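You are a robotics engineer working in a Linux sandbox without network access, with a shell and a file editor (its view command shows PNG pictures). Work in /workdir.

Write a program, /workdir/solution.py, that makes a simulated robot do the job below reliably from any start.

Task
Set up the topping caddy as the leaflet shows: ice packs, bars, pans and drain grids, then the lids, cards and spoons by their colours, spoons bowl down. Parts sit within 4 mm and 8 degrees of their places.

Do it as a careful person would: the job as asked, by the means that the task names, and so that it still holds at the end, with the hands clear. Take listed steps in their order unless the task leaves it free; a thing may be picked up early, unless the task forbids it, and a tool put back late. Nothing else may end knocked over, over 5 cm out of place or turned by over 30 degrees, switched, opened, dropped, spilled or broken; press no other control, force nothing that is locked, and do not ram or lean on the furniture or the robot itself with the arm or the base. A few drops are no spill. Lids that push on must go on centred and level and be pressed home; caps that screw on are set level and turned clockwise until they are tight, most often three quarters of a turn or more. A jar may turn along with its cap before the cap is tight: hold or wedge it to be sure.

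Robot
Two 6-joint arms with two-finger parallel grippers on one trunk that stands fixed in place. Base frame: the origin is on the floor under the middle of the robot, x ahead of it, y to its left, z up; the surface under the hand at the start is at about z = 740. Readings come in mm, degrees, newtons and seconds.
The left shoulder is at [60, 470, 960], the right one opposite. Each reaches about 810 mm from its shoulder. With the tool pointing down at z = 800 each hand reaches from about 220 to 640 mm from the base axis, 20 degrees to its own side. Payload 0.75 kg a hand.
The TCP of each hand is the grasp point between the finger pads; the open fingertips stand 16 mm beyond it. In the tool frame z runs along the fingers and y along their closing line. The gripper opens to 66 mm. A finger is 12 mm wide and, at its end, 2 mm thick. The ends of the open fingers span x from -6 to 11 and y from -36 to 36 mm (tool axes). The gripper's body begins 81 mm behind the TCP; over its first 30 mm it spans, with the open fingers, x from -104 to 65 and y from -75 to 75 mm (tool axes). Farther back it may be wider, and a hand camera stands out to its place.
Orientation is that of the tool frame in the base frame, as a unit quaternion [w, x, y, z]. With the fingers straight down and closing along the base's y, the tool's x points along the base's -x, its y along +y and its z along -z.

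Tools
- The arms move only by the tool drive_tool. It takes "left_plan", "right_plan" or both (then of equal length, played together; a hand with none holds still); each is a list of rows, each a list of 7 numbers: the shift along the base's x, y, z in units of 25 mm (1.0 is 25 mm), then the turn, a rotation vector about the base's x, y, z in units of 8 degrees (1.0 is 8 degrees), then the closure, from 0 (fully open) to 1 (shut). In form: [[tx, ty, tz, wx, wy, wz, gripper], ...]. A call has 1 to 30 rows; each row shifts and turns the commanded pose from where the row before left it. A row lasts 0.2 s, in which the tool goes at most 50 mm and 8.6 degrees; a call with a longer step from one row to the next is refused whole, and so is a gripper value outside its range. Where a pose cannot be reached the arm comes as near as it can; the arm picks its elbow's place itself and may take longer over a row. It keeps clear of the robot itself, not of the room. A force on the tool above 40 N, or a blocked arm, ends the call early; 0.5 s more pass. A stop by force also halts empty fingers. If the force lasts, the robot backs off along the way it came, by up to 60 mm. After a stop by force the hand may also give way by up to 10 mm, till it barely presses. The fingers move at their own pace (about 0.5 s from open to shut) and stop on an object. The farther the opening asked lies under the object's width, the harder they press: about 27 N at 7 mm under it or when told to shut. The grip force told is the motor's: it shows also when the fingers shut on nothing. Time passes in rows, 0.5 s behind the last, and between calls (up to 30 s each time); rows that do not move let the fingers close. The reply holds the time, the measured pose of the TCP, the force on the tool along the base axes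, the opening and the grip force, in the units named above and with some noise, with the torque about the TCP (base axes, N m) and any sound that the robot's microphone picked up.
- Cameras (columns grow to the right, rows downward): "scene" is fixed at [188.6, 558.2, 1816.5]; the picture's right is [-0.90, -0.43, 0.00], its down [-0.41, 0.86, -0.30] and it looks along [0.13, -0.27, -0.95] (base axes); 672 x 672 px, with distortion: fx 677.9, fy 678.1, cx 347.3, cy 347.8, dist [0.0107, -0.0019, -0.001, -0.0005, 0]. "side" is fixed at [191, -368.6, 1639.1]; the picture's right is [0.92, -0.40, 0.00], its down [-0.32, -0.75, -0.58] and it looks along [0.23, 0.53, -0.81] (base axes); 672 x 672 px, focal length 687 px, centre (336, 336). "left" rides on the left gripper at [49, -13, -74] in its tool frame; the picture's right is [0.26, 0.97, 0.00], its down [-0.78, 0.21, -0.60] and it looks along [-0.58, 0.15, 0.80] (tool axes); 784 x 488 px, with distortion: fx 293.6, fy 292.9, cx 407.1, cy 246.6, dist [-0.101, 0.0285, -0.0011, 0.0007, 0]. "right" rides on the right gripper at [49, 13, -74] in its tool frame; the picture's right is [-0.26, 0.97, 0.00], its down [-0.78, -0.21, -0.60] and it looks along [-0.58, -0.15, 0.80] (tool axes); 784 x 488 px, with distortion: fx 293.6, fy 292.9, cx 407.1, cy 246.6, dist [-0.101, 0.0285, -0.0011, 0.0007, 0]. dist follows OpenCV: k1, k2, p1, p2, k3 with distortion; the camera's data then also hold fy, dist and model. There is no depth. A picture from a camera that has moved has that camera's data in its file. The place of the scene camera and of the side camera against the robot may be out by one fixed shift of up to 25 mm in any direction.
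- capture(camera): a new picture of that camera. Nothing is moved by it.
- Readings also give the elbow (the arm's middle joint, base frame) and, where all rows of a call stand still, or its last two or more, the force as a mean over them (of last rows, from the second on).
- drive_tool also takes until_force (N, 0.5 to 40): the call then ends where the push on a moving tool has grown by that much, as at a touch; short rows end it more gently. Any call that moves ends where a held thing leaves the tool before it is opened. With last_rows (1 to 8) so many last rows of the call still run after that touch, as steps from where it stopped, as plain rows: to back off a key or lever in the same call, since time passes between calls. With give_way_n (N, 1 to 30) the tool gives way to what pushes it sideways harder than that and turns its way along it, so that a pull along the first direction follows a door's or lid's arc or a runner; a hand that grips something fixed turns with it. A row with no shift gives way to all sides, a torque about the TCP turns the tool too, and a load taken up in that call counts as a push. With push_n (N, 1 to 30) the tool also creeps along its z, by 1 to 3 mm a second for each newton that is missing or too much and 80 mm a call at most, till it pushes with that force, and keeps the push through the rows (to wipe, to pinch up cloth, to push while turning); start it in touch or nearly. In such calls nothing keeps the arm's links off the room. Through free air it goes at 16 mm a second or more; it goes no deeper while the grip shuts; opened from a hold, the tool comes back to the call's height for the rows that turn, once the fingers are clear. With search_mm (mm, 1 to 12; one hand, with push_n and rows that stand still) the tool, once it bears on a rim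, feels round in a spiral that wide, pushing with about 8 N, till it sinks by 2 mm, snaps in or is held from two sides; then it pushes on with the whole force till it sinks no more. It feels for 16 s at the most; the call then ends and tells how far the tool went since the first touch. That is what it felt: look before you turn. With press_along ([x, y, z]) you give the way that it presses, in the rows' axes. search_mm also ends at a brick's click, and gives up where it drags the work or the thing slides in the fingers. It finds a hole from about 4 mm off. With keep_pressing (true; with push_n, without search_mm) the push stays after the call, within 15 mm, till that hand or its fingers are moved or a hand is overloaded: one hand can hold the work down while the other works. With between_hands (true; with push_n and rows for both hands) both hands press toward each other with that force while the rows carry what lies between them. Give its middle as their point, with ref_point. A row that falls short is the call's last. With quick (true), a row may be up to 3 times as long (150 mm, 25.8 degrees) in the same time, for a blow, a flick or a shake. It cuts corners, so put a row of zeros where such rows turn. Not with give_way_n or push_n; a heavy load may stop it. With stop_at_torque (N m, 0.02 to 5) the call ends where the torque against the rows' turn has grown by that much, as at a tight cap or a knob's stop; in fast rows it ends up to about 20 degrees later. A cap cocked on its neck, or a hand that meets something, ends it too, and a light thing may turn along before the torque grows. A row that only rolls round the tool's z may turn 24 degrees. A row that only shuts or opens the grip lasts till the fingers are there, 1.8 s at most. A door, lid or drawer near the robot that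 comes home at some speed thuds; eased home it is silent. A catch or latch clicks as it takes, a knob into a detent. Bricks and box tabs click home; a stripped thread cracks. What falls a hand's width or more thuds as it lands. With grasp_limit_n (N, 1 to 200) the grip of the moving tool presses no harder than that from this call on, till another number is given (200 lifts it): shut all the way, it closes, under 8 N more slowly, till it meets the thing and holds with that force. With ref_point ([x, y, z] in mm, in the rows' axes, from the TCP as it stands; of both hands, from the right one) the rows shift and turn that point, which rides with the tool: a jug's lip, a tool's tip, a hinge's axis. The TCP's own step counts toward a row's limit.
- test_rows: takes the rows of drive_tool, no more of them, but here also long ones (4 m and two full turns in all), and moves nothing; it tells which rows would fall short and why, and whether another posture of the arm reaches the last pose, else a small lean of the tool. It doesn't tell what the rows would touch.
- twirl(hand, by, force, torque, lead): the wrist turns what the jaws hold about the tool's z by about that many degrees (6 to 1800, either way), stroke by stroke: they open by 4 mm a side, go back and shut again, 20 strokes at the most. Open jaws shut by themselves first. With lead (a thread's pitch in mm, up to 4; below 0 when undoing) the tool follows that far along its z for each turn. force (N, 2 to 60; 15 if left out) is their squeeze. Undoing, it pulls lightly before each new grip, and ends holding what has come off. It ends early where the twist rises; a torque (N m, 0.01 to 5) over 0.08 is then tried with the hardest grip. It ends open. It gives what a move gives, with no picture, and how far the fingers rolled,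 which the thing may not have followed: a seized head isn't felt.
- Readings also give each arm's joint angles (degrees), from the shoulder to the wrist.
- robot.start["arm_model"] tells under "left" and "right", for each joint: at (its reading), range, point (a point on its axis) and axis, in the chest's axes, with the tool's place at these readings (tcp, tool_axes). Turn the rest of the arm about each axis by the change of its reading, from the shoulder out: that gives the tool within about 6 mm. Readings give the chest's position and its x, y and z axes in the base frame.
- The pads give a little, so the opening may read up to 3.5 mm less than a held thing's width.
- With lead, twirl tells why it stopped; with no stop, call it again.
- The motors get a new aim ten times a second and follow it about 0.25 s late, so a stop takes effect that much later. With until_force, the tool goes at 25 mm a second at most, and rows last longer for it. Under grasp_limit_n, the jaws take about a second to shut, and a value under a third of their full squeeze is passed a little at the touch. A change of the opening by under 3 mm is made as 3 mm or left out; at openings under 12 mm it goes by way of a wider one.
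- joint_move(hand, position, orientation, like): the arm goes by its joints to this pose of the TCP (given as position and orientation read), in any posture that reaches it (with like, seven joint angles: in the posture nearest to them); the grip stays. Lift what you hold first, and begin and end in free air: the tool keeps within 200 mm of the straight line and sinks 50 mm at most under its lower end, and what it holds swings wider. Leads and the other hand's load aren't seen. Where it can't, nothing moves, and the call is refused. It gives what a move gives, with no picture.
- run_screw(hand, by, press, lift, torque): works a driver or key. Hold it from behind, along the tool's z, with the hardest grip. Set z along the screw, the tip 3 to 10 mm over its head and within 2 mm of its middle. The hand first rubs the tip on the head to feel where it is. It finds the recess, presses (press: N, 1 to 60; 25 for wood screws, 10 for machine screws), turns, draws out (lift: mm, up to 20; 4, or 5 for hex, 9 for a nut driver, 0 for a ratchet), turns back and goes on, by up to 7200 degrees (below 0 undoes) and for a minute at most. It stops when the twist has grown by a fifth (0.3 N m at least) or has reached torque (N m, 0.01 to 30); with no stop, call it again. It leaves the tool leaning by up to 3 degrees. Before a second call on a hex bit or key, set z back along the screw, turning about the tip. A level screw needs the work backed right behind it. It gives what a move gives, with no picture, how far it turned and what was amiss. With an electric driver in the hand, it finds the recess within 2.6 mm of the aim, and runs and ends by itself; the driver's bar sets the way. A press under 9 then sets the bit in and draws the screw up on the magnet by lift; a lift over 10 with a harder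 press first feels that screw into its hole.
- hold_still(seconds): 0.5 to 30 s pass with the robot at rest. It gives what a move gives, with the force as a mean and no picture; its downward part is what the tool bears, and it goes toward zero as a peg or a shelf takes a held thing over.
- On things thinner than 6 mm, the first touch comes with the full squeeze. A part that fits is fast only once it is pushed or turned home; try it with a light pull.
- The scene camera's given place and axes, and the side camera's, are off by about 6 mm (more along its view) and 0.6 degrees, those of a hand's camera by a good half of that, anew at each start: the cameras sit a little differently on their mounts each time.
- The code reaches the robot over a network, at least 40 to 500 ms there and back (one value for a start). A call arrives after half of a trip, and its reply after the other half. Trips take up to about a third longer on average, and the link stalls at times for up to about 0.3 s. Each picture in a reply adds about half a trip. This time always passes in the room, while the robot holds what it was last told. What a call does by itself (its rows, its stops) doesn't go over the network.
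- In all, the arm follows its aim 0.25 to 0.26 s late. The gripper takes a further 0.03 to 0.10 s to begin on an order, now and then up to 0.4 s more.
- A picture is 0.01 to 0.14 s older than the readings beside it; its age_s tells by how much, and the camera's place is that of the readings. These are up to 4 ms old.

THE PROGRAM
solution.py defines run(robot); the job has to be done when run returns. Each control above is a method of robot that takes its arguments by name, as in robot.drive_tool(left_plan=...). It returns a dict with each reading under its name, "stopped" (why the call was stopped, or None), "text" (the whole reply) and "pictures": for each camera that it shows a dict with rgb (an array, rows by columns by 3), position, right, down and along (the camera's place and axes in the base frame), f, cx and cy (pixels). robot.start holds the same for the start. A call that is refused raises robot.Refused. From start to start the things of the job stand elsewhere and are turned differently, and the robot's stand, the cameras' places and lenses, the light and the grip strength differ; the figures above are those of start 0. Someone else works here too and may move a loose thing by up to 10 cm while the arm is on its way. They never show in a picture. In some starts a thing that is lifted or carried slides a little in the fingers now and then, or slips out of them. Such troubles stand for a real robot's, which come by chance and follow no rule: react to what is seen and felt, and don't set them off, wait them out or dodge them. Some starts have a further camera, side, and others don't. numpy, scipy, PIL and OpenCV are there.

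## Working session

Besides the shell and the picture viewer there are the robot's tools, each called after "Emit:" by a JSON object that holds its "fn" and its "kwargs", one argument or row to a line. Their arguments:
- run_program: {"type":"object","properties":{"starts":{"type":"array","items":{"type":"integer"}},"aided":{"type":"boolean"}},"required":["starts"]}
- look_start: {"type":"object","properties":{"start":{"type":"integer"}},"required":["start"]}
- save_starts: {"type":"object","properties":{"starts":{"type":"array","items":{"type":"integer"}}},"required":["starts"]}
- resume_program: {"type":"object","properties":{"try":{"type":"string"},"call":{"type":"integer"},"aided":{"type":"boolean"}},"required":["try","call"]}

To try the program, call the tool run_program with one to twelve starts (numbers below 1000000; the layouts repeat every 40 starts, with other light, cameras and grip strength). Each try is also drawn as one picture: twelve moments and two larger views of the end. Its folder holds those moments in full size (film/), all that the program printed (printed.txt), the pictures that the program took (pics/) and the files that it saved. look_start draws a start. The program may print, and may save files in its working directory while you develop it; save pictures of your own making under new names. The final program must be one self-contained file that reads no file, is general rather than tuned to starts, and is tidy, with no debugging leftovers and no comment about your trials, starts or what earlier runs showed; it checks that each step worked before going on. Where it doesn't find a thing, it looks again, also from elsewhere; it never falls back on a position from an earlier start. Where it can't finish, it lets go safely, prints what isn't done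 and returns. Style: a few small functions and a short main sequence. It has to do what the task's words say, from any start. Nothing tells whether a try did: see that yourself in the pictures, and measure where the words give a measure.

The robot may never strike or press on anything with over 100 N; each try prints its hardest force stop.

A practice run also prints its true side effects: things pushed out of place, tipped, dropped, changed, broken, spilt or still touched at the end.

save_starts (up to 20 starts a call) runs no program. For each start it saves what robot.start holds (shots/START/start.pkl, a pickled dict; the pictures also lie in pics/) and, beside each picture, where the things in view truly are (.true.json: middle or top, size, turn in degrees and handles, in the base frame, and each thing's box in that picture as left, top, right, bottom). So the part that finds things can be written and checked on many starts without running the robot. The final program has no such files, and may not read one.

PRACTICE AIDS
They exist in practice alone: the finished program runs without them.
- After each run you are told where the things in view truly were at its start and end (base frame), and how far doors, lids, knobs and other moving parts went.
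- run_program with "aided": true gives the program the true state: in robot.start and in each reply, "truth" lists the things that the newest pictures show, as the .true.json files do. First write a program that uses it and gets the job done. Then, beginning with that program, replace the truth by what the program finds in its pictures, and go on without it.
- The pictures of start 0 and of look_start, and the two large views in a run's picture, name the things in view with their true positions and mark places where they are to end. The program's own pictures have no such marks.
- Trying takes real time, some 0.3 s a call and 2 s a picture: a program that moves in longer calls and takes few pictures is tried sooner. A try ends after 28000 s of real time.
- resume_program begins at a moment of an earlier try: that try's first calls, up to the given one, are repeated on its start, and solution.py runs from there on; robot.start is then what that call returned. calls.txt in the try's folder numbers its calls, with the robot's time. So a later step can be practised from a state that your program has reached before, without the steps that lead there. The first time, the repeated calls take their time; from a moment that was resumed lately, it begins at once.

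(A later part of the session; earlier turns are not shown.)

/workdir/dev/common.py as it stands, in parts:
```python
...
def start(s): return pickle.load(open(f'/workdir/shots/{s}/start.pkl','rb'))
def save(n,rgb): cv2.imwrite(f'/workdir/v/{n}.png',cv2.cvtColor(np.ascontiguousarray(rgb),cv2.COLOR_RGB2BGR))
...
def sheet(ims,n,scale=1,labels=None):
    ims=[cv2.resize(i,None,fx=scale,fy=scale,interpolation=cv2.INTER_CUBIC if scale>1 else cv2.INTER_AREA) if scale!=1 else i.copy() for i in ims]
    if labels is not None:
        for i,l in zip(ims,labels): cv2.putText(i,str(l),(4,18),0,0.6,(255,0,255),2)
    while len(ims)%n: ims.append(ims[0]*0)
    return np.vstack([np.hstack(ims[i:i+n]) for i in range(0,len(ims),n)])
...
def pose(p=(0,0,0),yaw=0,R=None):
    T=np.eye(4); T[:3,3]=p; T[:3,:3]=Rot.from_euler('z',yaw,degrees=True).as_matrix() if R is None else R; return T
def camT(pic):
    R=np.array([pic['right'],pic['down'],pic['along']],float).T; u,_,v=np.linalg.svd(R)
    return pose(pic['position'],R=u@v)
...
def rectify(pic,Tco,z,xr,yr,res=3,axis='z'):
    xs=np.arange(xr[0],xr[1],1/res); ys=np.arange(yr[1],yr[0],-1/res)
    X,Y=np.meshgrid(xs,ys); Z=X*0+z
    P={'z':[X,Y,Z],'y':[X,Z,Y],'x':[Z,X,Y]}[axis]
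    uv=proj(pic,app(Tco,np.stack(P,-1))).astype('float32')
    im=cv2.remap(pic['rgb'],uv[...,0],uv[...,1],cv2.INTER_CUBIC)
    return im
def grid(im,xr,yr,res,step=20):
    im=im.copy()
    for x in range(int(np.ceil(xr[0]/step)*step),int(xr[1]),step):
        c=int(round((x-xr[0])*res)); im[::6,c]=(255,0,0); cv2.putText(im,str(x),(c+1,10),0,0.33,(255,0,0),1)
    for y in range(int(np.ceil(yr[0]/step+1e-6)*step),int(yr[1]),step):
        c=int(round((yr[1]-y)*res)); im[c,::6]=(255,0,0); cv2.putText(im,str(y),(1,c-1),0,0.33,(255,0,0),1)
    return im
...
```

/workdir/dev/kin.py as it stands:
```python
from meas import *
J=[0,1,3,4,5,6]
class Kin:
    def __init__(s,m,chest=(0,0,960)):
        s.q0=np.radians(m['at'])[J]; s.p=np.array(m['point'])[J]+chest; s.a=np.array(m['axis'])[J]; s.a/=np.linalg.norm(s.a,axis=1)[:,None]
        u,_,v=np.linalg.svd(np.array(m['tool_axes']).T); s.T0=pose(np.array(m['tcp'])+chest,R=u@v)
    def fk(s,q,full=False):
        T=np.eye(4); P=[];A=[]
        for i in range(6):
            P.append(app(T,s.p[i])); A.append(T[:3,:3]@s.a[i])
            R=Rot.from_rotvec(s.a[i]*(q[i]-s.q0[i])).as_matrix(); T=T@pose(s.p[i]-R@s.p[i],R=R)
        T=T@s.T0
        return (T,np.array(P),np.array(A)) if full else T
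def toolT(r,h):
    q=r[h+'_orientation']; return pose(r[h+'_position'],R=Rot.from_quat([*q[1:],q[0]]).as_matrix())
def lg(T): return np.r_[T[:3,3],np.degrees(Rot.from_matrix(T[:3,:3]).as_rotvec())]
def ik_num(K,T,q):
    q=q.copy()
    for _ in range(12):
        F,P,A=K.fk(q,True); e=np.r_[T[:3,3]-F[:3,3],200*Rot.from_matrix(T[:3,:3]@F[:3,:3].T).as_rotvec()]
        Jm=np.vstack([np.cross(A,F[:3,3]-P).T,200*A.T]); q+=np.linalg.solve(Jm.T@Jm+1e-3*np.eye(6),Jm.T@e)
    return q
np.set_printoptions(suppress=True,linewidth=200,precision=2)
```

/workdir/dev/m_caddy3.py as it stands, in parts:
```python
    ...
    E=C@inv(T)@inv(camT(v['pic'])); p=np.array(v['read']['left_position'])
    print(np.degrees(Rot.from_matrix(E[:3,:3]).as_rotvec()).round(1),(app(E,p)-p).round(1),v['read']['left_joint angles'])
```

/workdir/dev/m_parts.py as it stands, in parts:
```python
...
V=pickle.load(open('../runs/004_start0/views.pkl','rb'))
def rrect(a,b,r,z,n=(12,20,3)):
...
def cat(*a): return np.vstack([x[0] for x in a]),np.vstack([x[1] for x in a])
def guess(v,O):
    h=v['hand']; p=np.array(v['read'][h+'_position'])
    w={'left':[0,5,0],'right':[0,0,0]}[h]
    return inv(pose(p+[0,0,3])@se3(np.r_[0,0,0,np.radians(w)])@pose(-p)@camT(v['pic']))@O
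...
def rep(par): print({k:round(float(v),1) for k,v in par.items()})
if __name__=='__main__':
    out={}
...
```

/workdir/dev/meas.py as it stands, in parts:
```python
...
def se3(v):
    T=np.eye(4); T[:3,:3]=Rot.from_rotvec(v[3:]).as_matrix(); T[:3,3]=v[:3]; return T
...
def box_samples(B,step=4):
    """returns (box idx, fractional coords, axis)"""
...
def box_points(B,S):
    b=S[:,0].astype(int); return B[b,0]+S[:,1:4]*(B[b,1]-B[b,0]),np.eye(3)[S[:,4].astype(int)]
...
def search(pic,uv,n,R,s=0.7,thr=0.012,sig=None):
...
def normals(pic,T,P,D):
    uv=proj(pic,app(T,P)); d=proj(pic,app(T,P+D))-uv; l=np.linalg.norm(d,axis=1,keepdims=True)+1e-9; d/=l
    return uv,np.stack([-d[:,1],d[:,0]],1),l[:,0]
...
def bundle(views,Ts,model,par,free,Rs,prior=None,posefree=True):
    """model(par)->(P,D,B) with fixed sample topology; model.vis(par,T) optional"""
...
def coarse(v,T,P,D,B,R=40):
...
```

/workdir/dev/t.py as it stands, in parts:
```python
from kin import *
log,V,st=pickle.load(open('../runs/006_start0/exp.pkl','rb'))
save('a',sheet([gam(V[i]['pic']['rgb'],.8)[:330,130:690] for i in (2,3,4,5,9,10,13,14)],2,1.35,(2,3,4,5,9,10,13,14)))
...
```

View /workdir/v/a.png

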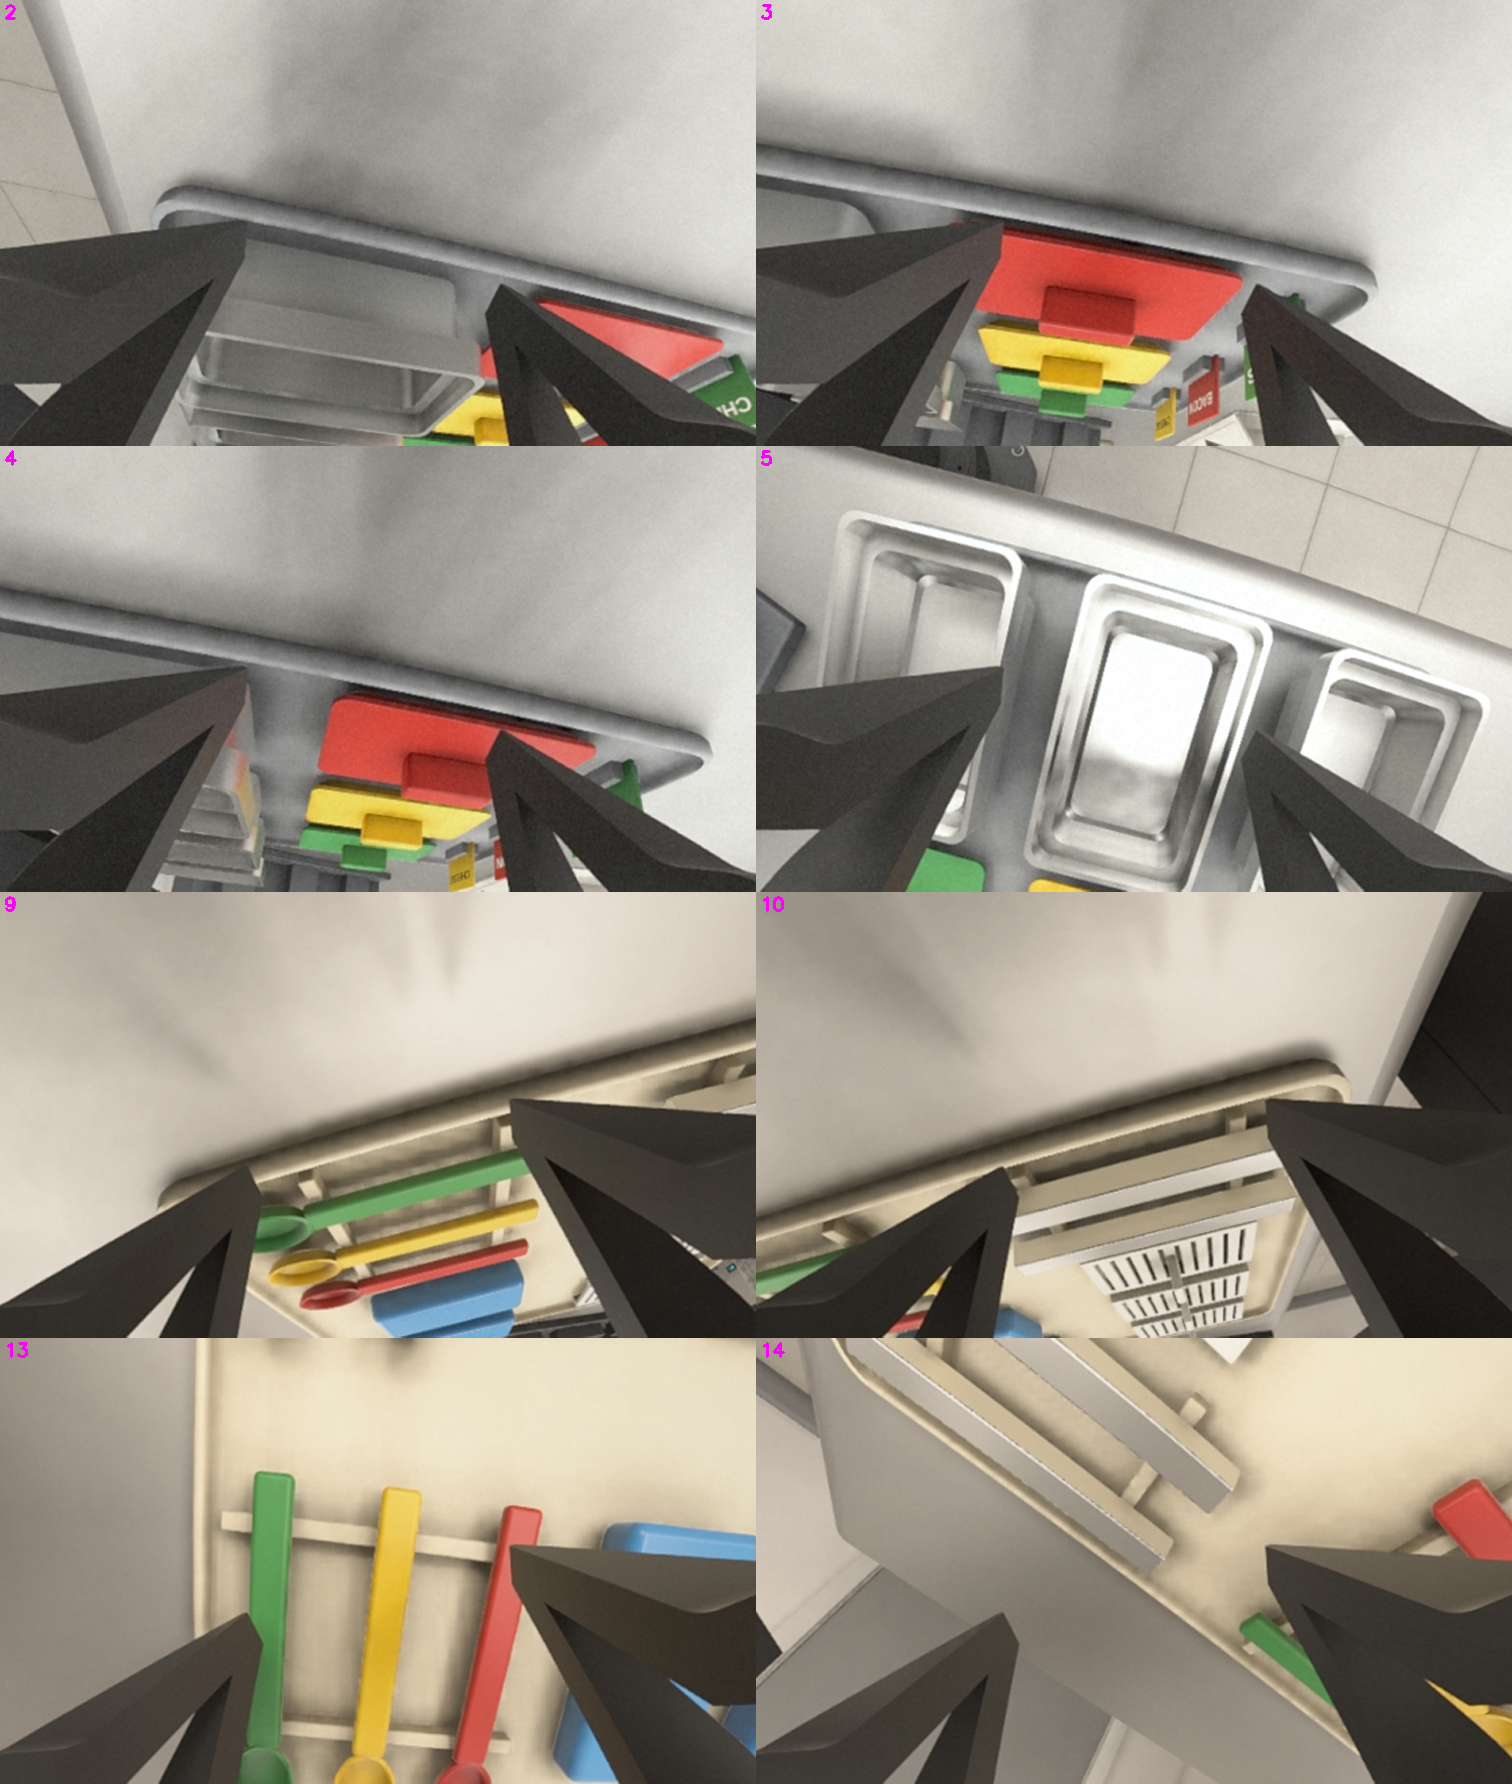

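View /workdir/v/b.png

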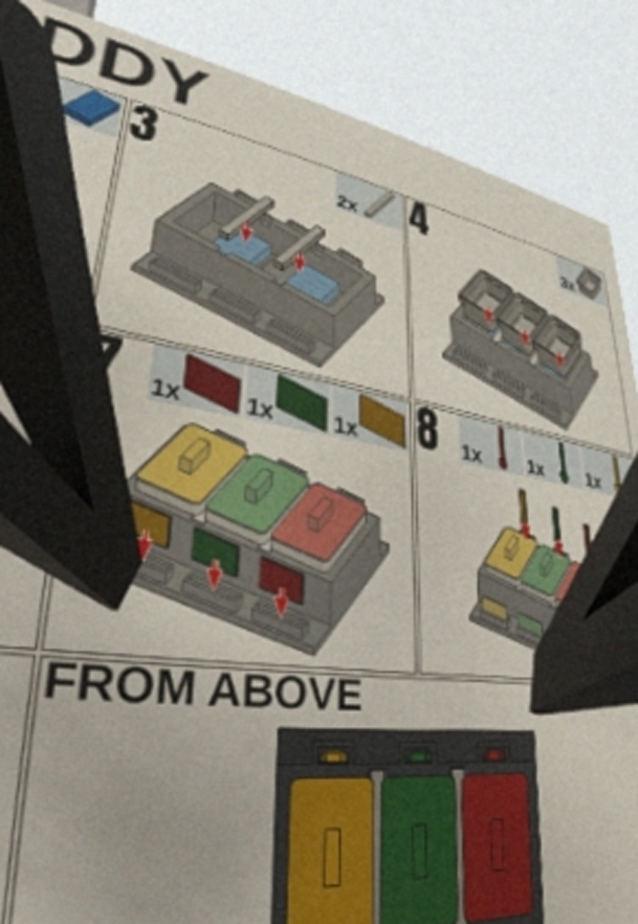

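```bash
cd /workdir/dev; cat > m_pan.py <<'E'
from m_parts import *
from kin import *
log,V6,st=pickle.load(open('../runs/006_start0/exp.pkl','rb'))
K=Kin(st['arm_model']['left']); sc=np.array([1,1,1,.01745,.01745,.01745])
M=inv(toolT(V[0]['read'],'left'))@camT(V[0]['pic'])
def cam(v):
    q=ik_num(K,toolT(v['read'],'left'),np.radians(v['read']['left_joint angles'])[J])
    return K.fk(q+np.radians([-2.32,-.18,-.11,4.85,1.1,-4.08]))@M@se3(np.array([.85,-.88,-1.18,-.14,.15,.19])*sc)
if __name__=='__main__':
    par=dict(r=7.7,w=2.7,zs=40,a1=27,b1=49.5,r1=5)
    def pan(p): return (*cat(rrect(35,57.5,p['r'],50),rrect(35-p['w'],57.5-p['w'],p['r']-p['w'],50),rrect(p['a1'],p['b1'],p['r1'],p['zs'])),np.array([[[-35,-55,0],[-32.5,55,50]],[[32.5,-55,0],[35,55,50]],[[-30,-57.5,0],[30,-55,50]],[[-30,55,0],[30,57.5,50]]],float))
    W=V[15:20]+V6[5:8]; O=pose([352,566,744],-90)
    Ts=[inv(cam(v))@O for v in W]
    # common pose offset
    top=lambda p:(lambda P,D,B:(P[P[:,2]>49],D[P[:,2]>49],B))(*pan(p))
    best=max(((sum(np.minimum(search(v['pic'],*normals(v['pic'],T@pose([dx,dy,dz]),*top(par)[:2])[:2],1.5)[1],.04).sum() for v,T in zip(W,Ts)),dx,dy,dz) for dx in range(-6,7,2) for dy in range(-6,7,2) for dz in(-3,0,3)))
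    print(best); Ts=[T@pose(best[1:]) for T in Ts]
    T2,par=bundle(W,Ts,top,par,['r','w'],[4,3,2]); 
    for a,b in zip(Ts,T2): print(lg(inv(a)@b))
    T2,par=bundle(W,T2,pan,par,['zs','a1','b1','r1'],[8,6,4,3,2],posefree=False); rep(par)
    i=5; ims=[grid(rectify(W[i]['pic'],T2[i],par['zs'],(-45,45),(-65,65),4),(-45,45),(-65,65),4,10),grid(rectify(W[i]['pic'],T2[i],3,(-45,45),(-65,65),4),(-45,45),(-65,65),4,10)]
    P=pose([352,660,744],-90)@pose(best[1:]); 
    side=[grid(gam(rectify(V6[2]['pic'],inv(cam(V6[2]))@P,x,(-65,65),(-8,57),4,'x'),.7),(-65,65),(-8,57),4,10) for x in (-35,-29)]
    side+=[grid(gam(rectify(V6[3]['pic'],inv(cam(V6[3]))@pose([493,660,744],-90)@pose(best[1:]),-35,(-65,65),(-8,57),4,'x'),.5),(-65,65),(-8,57),4,10)]
    side+=[grid(gam(rectify(V[26]['pic'],inv(cam(V[26]))@pose([583.5,566,744],-90)@pose(best[1:]),-7,(-65,65),(-8,57),4,'y'),.5),(-65,65),(-8,57),4,10)]
    save('a',np.hstack(ims+[sheet(side,2)]))
E
python3 m_pan.py | grep -v ^R
```

```text
(np.float32(36.161747), -2, -4, 3)
[-0.24  0.4  -0.02  0.12  0.36  0.7 ]
[0.22 0.43 0.39 0.07 0.36 0.6 ]
[0.24 0.36 0.3  0.06 0.45 0.59]
[0.13 0.09 0.36 0.04 0.82 0.6 ]
[ 0.52  0.46  0.51 -0.12  0.64  0.77]
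[ 0.55  0.27  0.16 -0.02  0.4   0.68]
[-0.68  0.92  0.52  0.23  1.14  0.59]
[ 1.21  0.37  0.17 -0.04 -0.37  0.7 ]
{'r': 9.5, 'w': 2.8, 'zs': 39.1, 'a1': 27.3, 'b1': 48.7, 'r1': 7.3}
```

View /workdir/v/a.png

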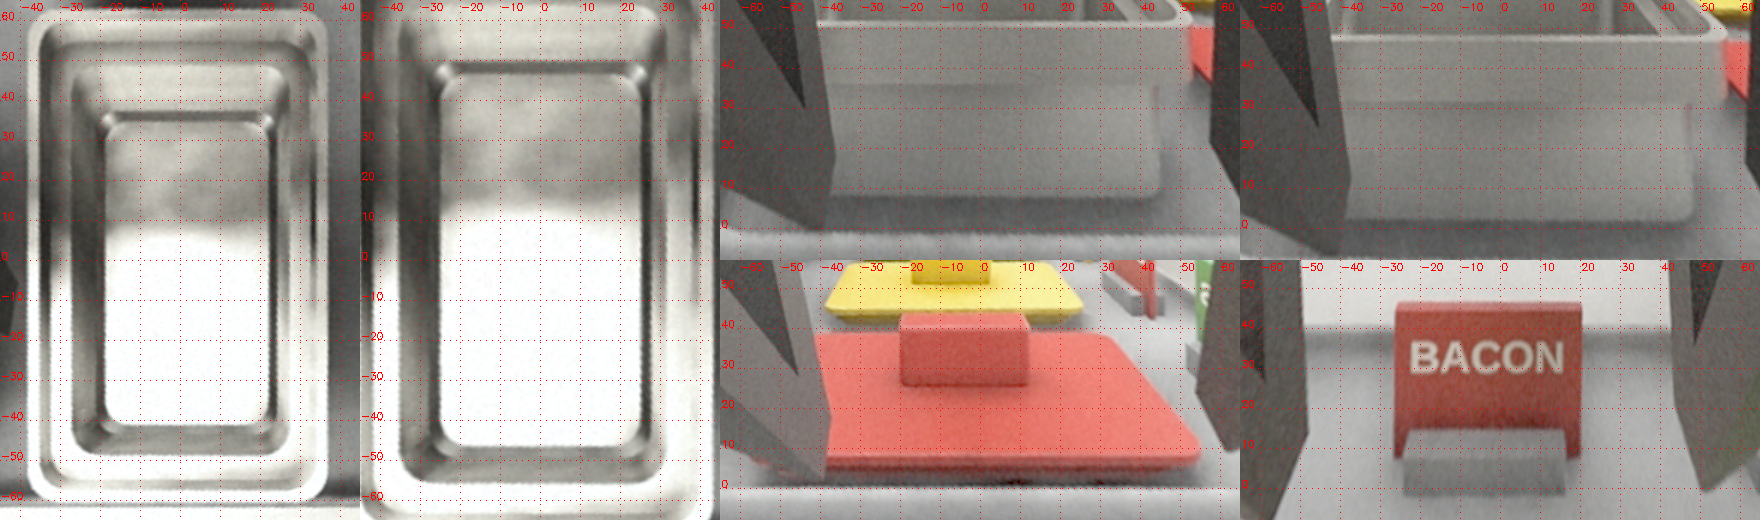

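```bash
cd /workdir/dev
cat > m_spoon.py <<'E'
from m_pan import *
Kr=Kin(st['arm_model']['right']); Mr=inv(toolT(V[28]['read'],'right'))@camT(V[28]['pic'])
# right-arm calibration from the grid + ice outlines is crude here: use per-view poses from three spoons
par=dict(hw=6,t0=1,t1=7,z0=-33,bw=12,bl=15,br=9,dy1=38,dy2=38)
def spoon(p):
    B=np.array([[[-p['hw'],-4.5+9-p['t1'],p['z0']],[p['hw'],-4.5+9-p['t0'],62.5]]]); P,D=box_points(B,S)
    t=np.linspace(0,2*np.pi,30,endpoint=False); c=-62.5+p['bl']
    E=np.c_[p['bw']*np.cos(t),t*0+4.5-p['br'],c+p['bl']*np.sin(t)]; F=np.c_[-p['bw']*np.sin(t),t*0,p['bl']*np.cos(t)]; F/=np.linalg.norm(F,axis=1)[:,None]
    return np.vstack([P,E]),np.vstack([D,F]),B
S=box_samples(np.array([[[-6,0,-33],[6,6,62.5]]],float),3)
O=pose([530,-134,753.5],R=Rot.from_euler('zx',[90,-90],degrees=True).inv().inv().as_matrix()); O[:3,:3]=[[0,0,-1],[1,0,0],[0,-1,0]]
W=[V[36],V[37],V[38],V[39],V6[9],V6[11],V6[12]]
for v in W:
    if 'orig' not in v['pic']:
        a=v['pic']['rgb'].astype(float); v['pic']['orig']=v['pic']['rgb']; y=np.clip(((np.minimum(a[...,0],a[...,1])-a[...,2])/(a.max(2)+10)-.3)*500,0,255); v['pic']['rgb']=np.dstack([y]*3).astype('uint8')//2+100
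Ts=[coarse(v,guess(v,O),*spoon(par)) for v in W]
for v in W: v['pic']['rgb']=v['pic']['orig']; [v['pic'].pop(k) for k in list(v['pic']) if isinstance(k,tuple)]
ims=[]
for i in (3,5,6): ims.append(grid(rectify(W[i]['pic'],Ts[i]@pose(R=np.array([[0,1,0],[0,0,-1],[-1,0,0]],float)),3,(-75,100),(-65,65),3),(-75,100),(-65,65),3,10))
p=start(0)['pictures']; a=grid(rectify(p['side'],inv(camT(p['side']))@pose([0,0,0],-90),751,(-120,240),(270,630),2.2),(-120,240),(270,630),2.2)
b=grid(gam(rectify(p['scene'],inv(camT(p['scene']))@pose([0,0,0],-90),751,(-750,-390),(270,630),2.2),.8),(-750,-390),(270,630),2.2)
top=np.hstack(ims); bot=np.hstack([a,b]); save('a',np.vstack([top,bot[:,:top.shape[1]]]))
E
python3 m_spoon.py
```

```text
(no output)
```

View /workdir/v/a.png

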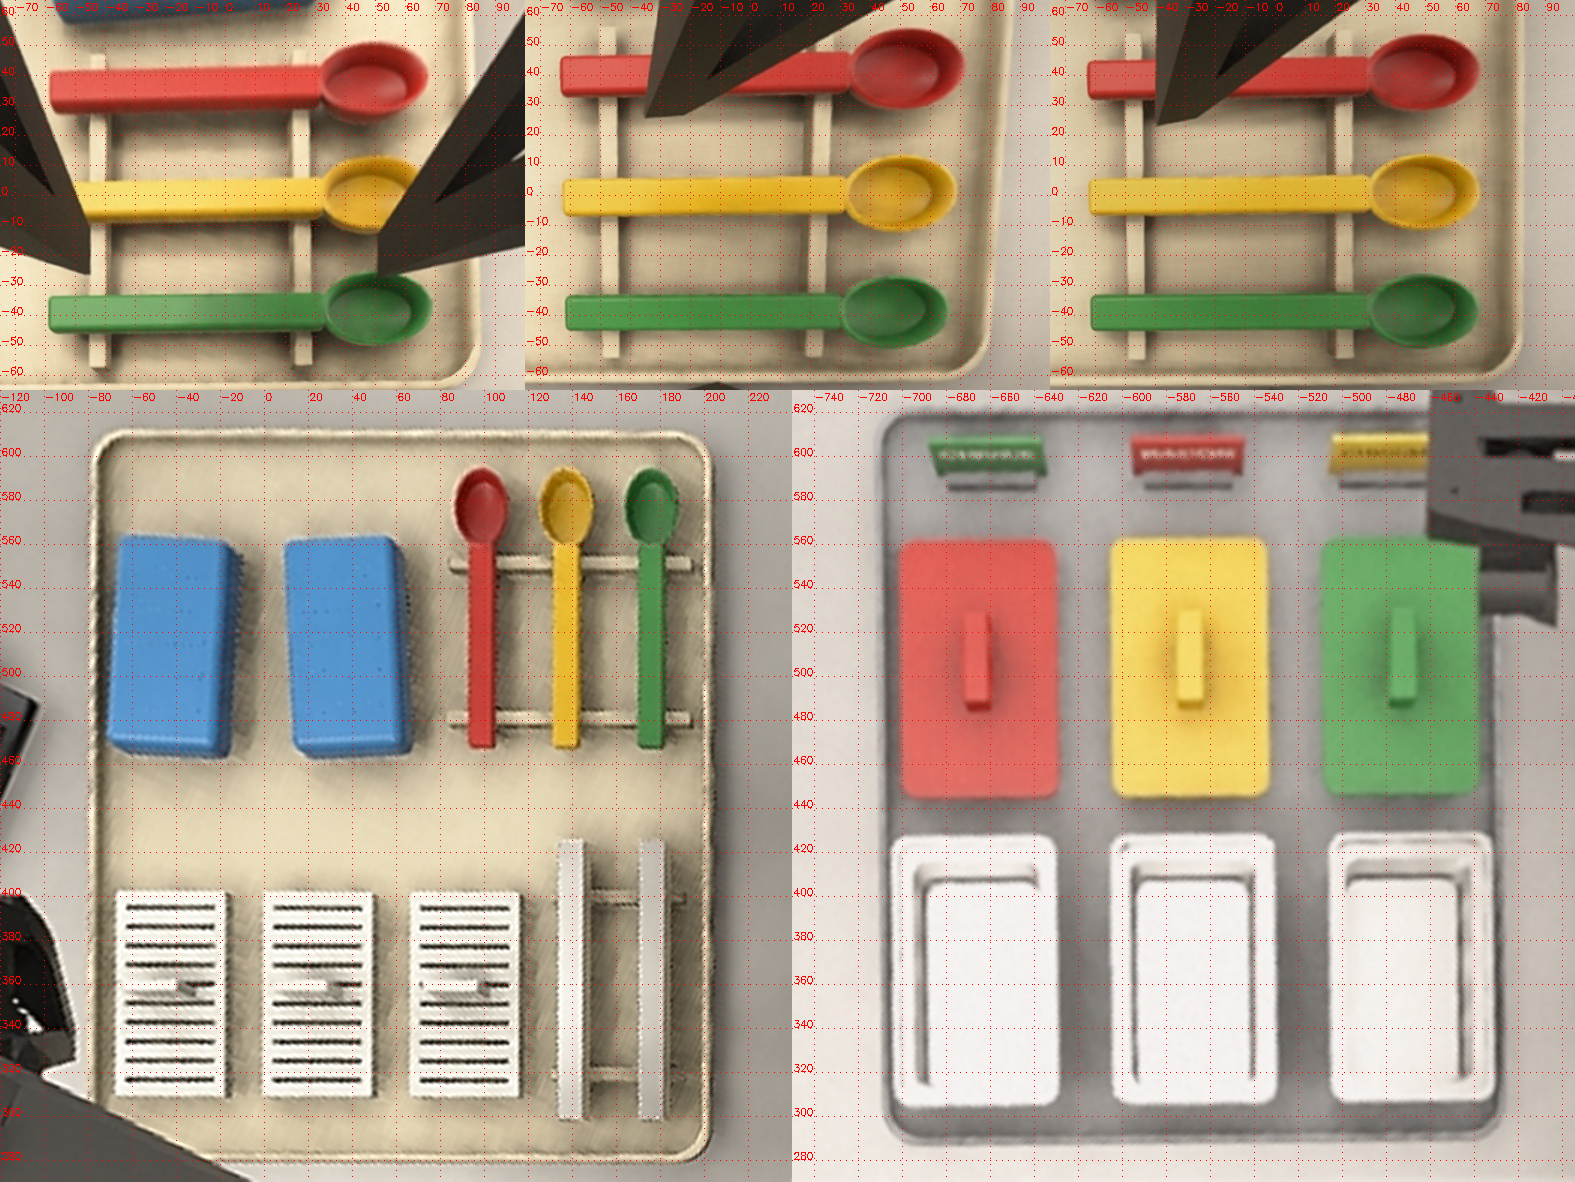

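```bash
cd /workdir; ls; ls dev runs; wc -l dev/*.py
```

```text
dev
pics
runs
shots
solution.py
start0
v
dev:
cad.pkl
cad2.pkl
cad3.pkl
common.py
exp_head.py
fing.pkl
kin.py
m_caddy.py
m_caddy2.py
m_caddy3.py
m_fing.py
m_pan.py
m_parts.py
m_spoon.py
meas.py
parts.pkl
t.py

runs:
003_start0
004_start0
005_start0
006_start0
   59 dev/common.py
   24 dev/exp_head.py
   23 dev/kin.py
   32 dev/m_caddy.py
   18 dev/m_caddy2.py
   18 dev/m_caddy3.py
   40 dev/m_fing.py
   26 dev/m_pan.py
   54 dev/m_parts.py
   22 dev/m_spoon.py
  102 dev/meas.py
    4 dev/t.py
  422 total
```

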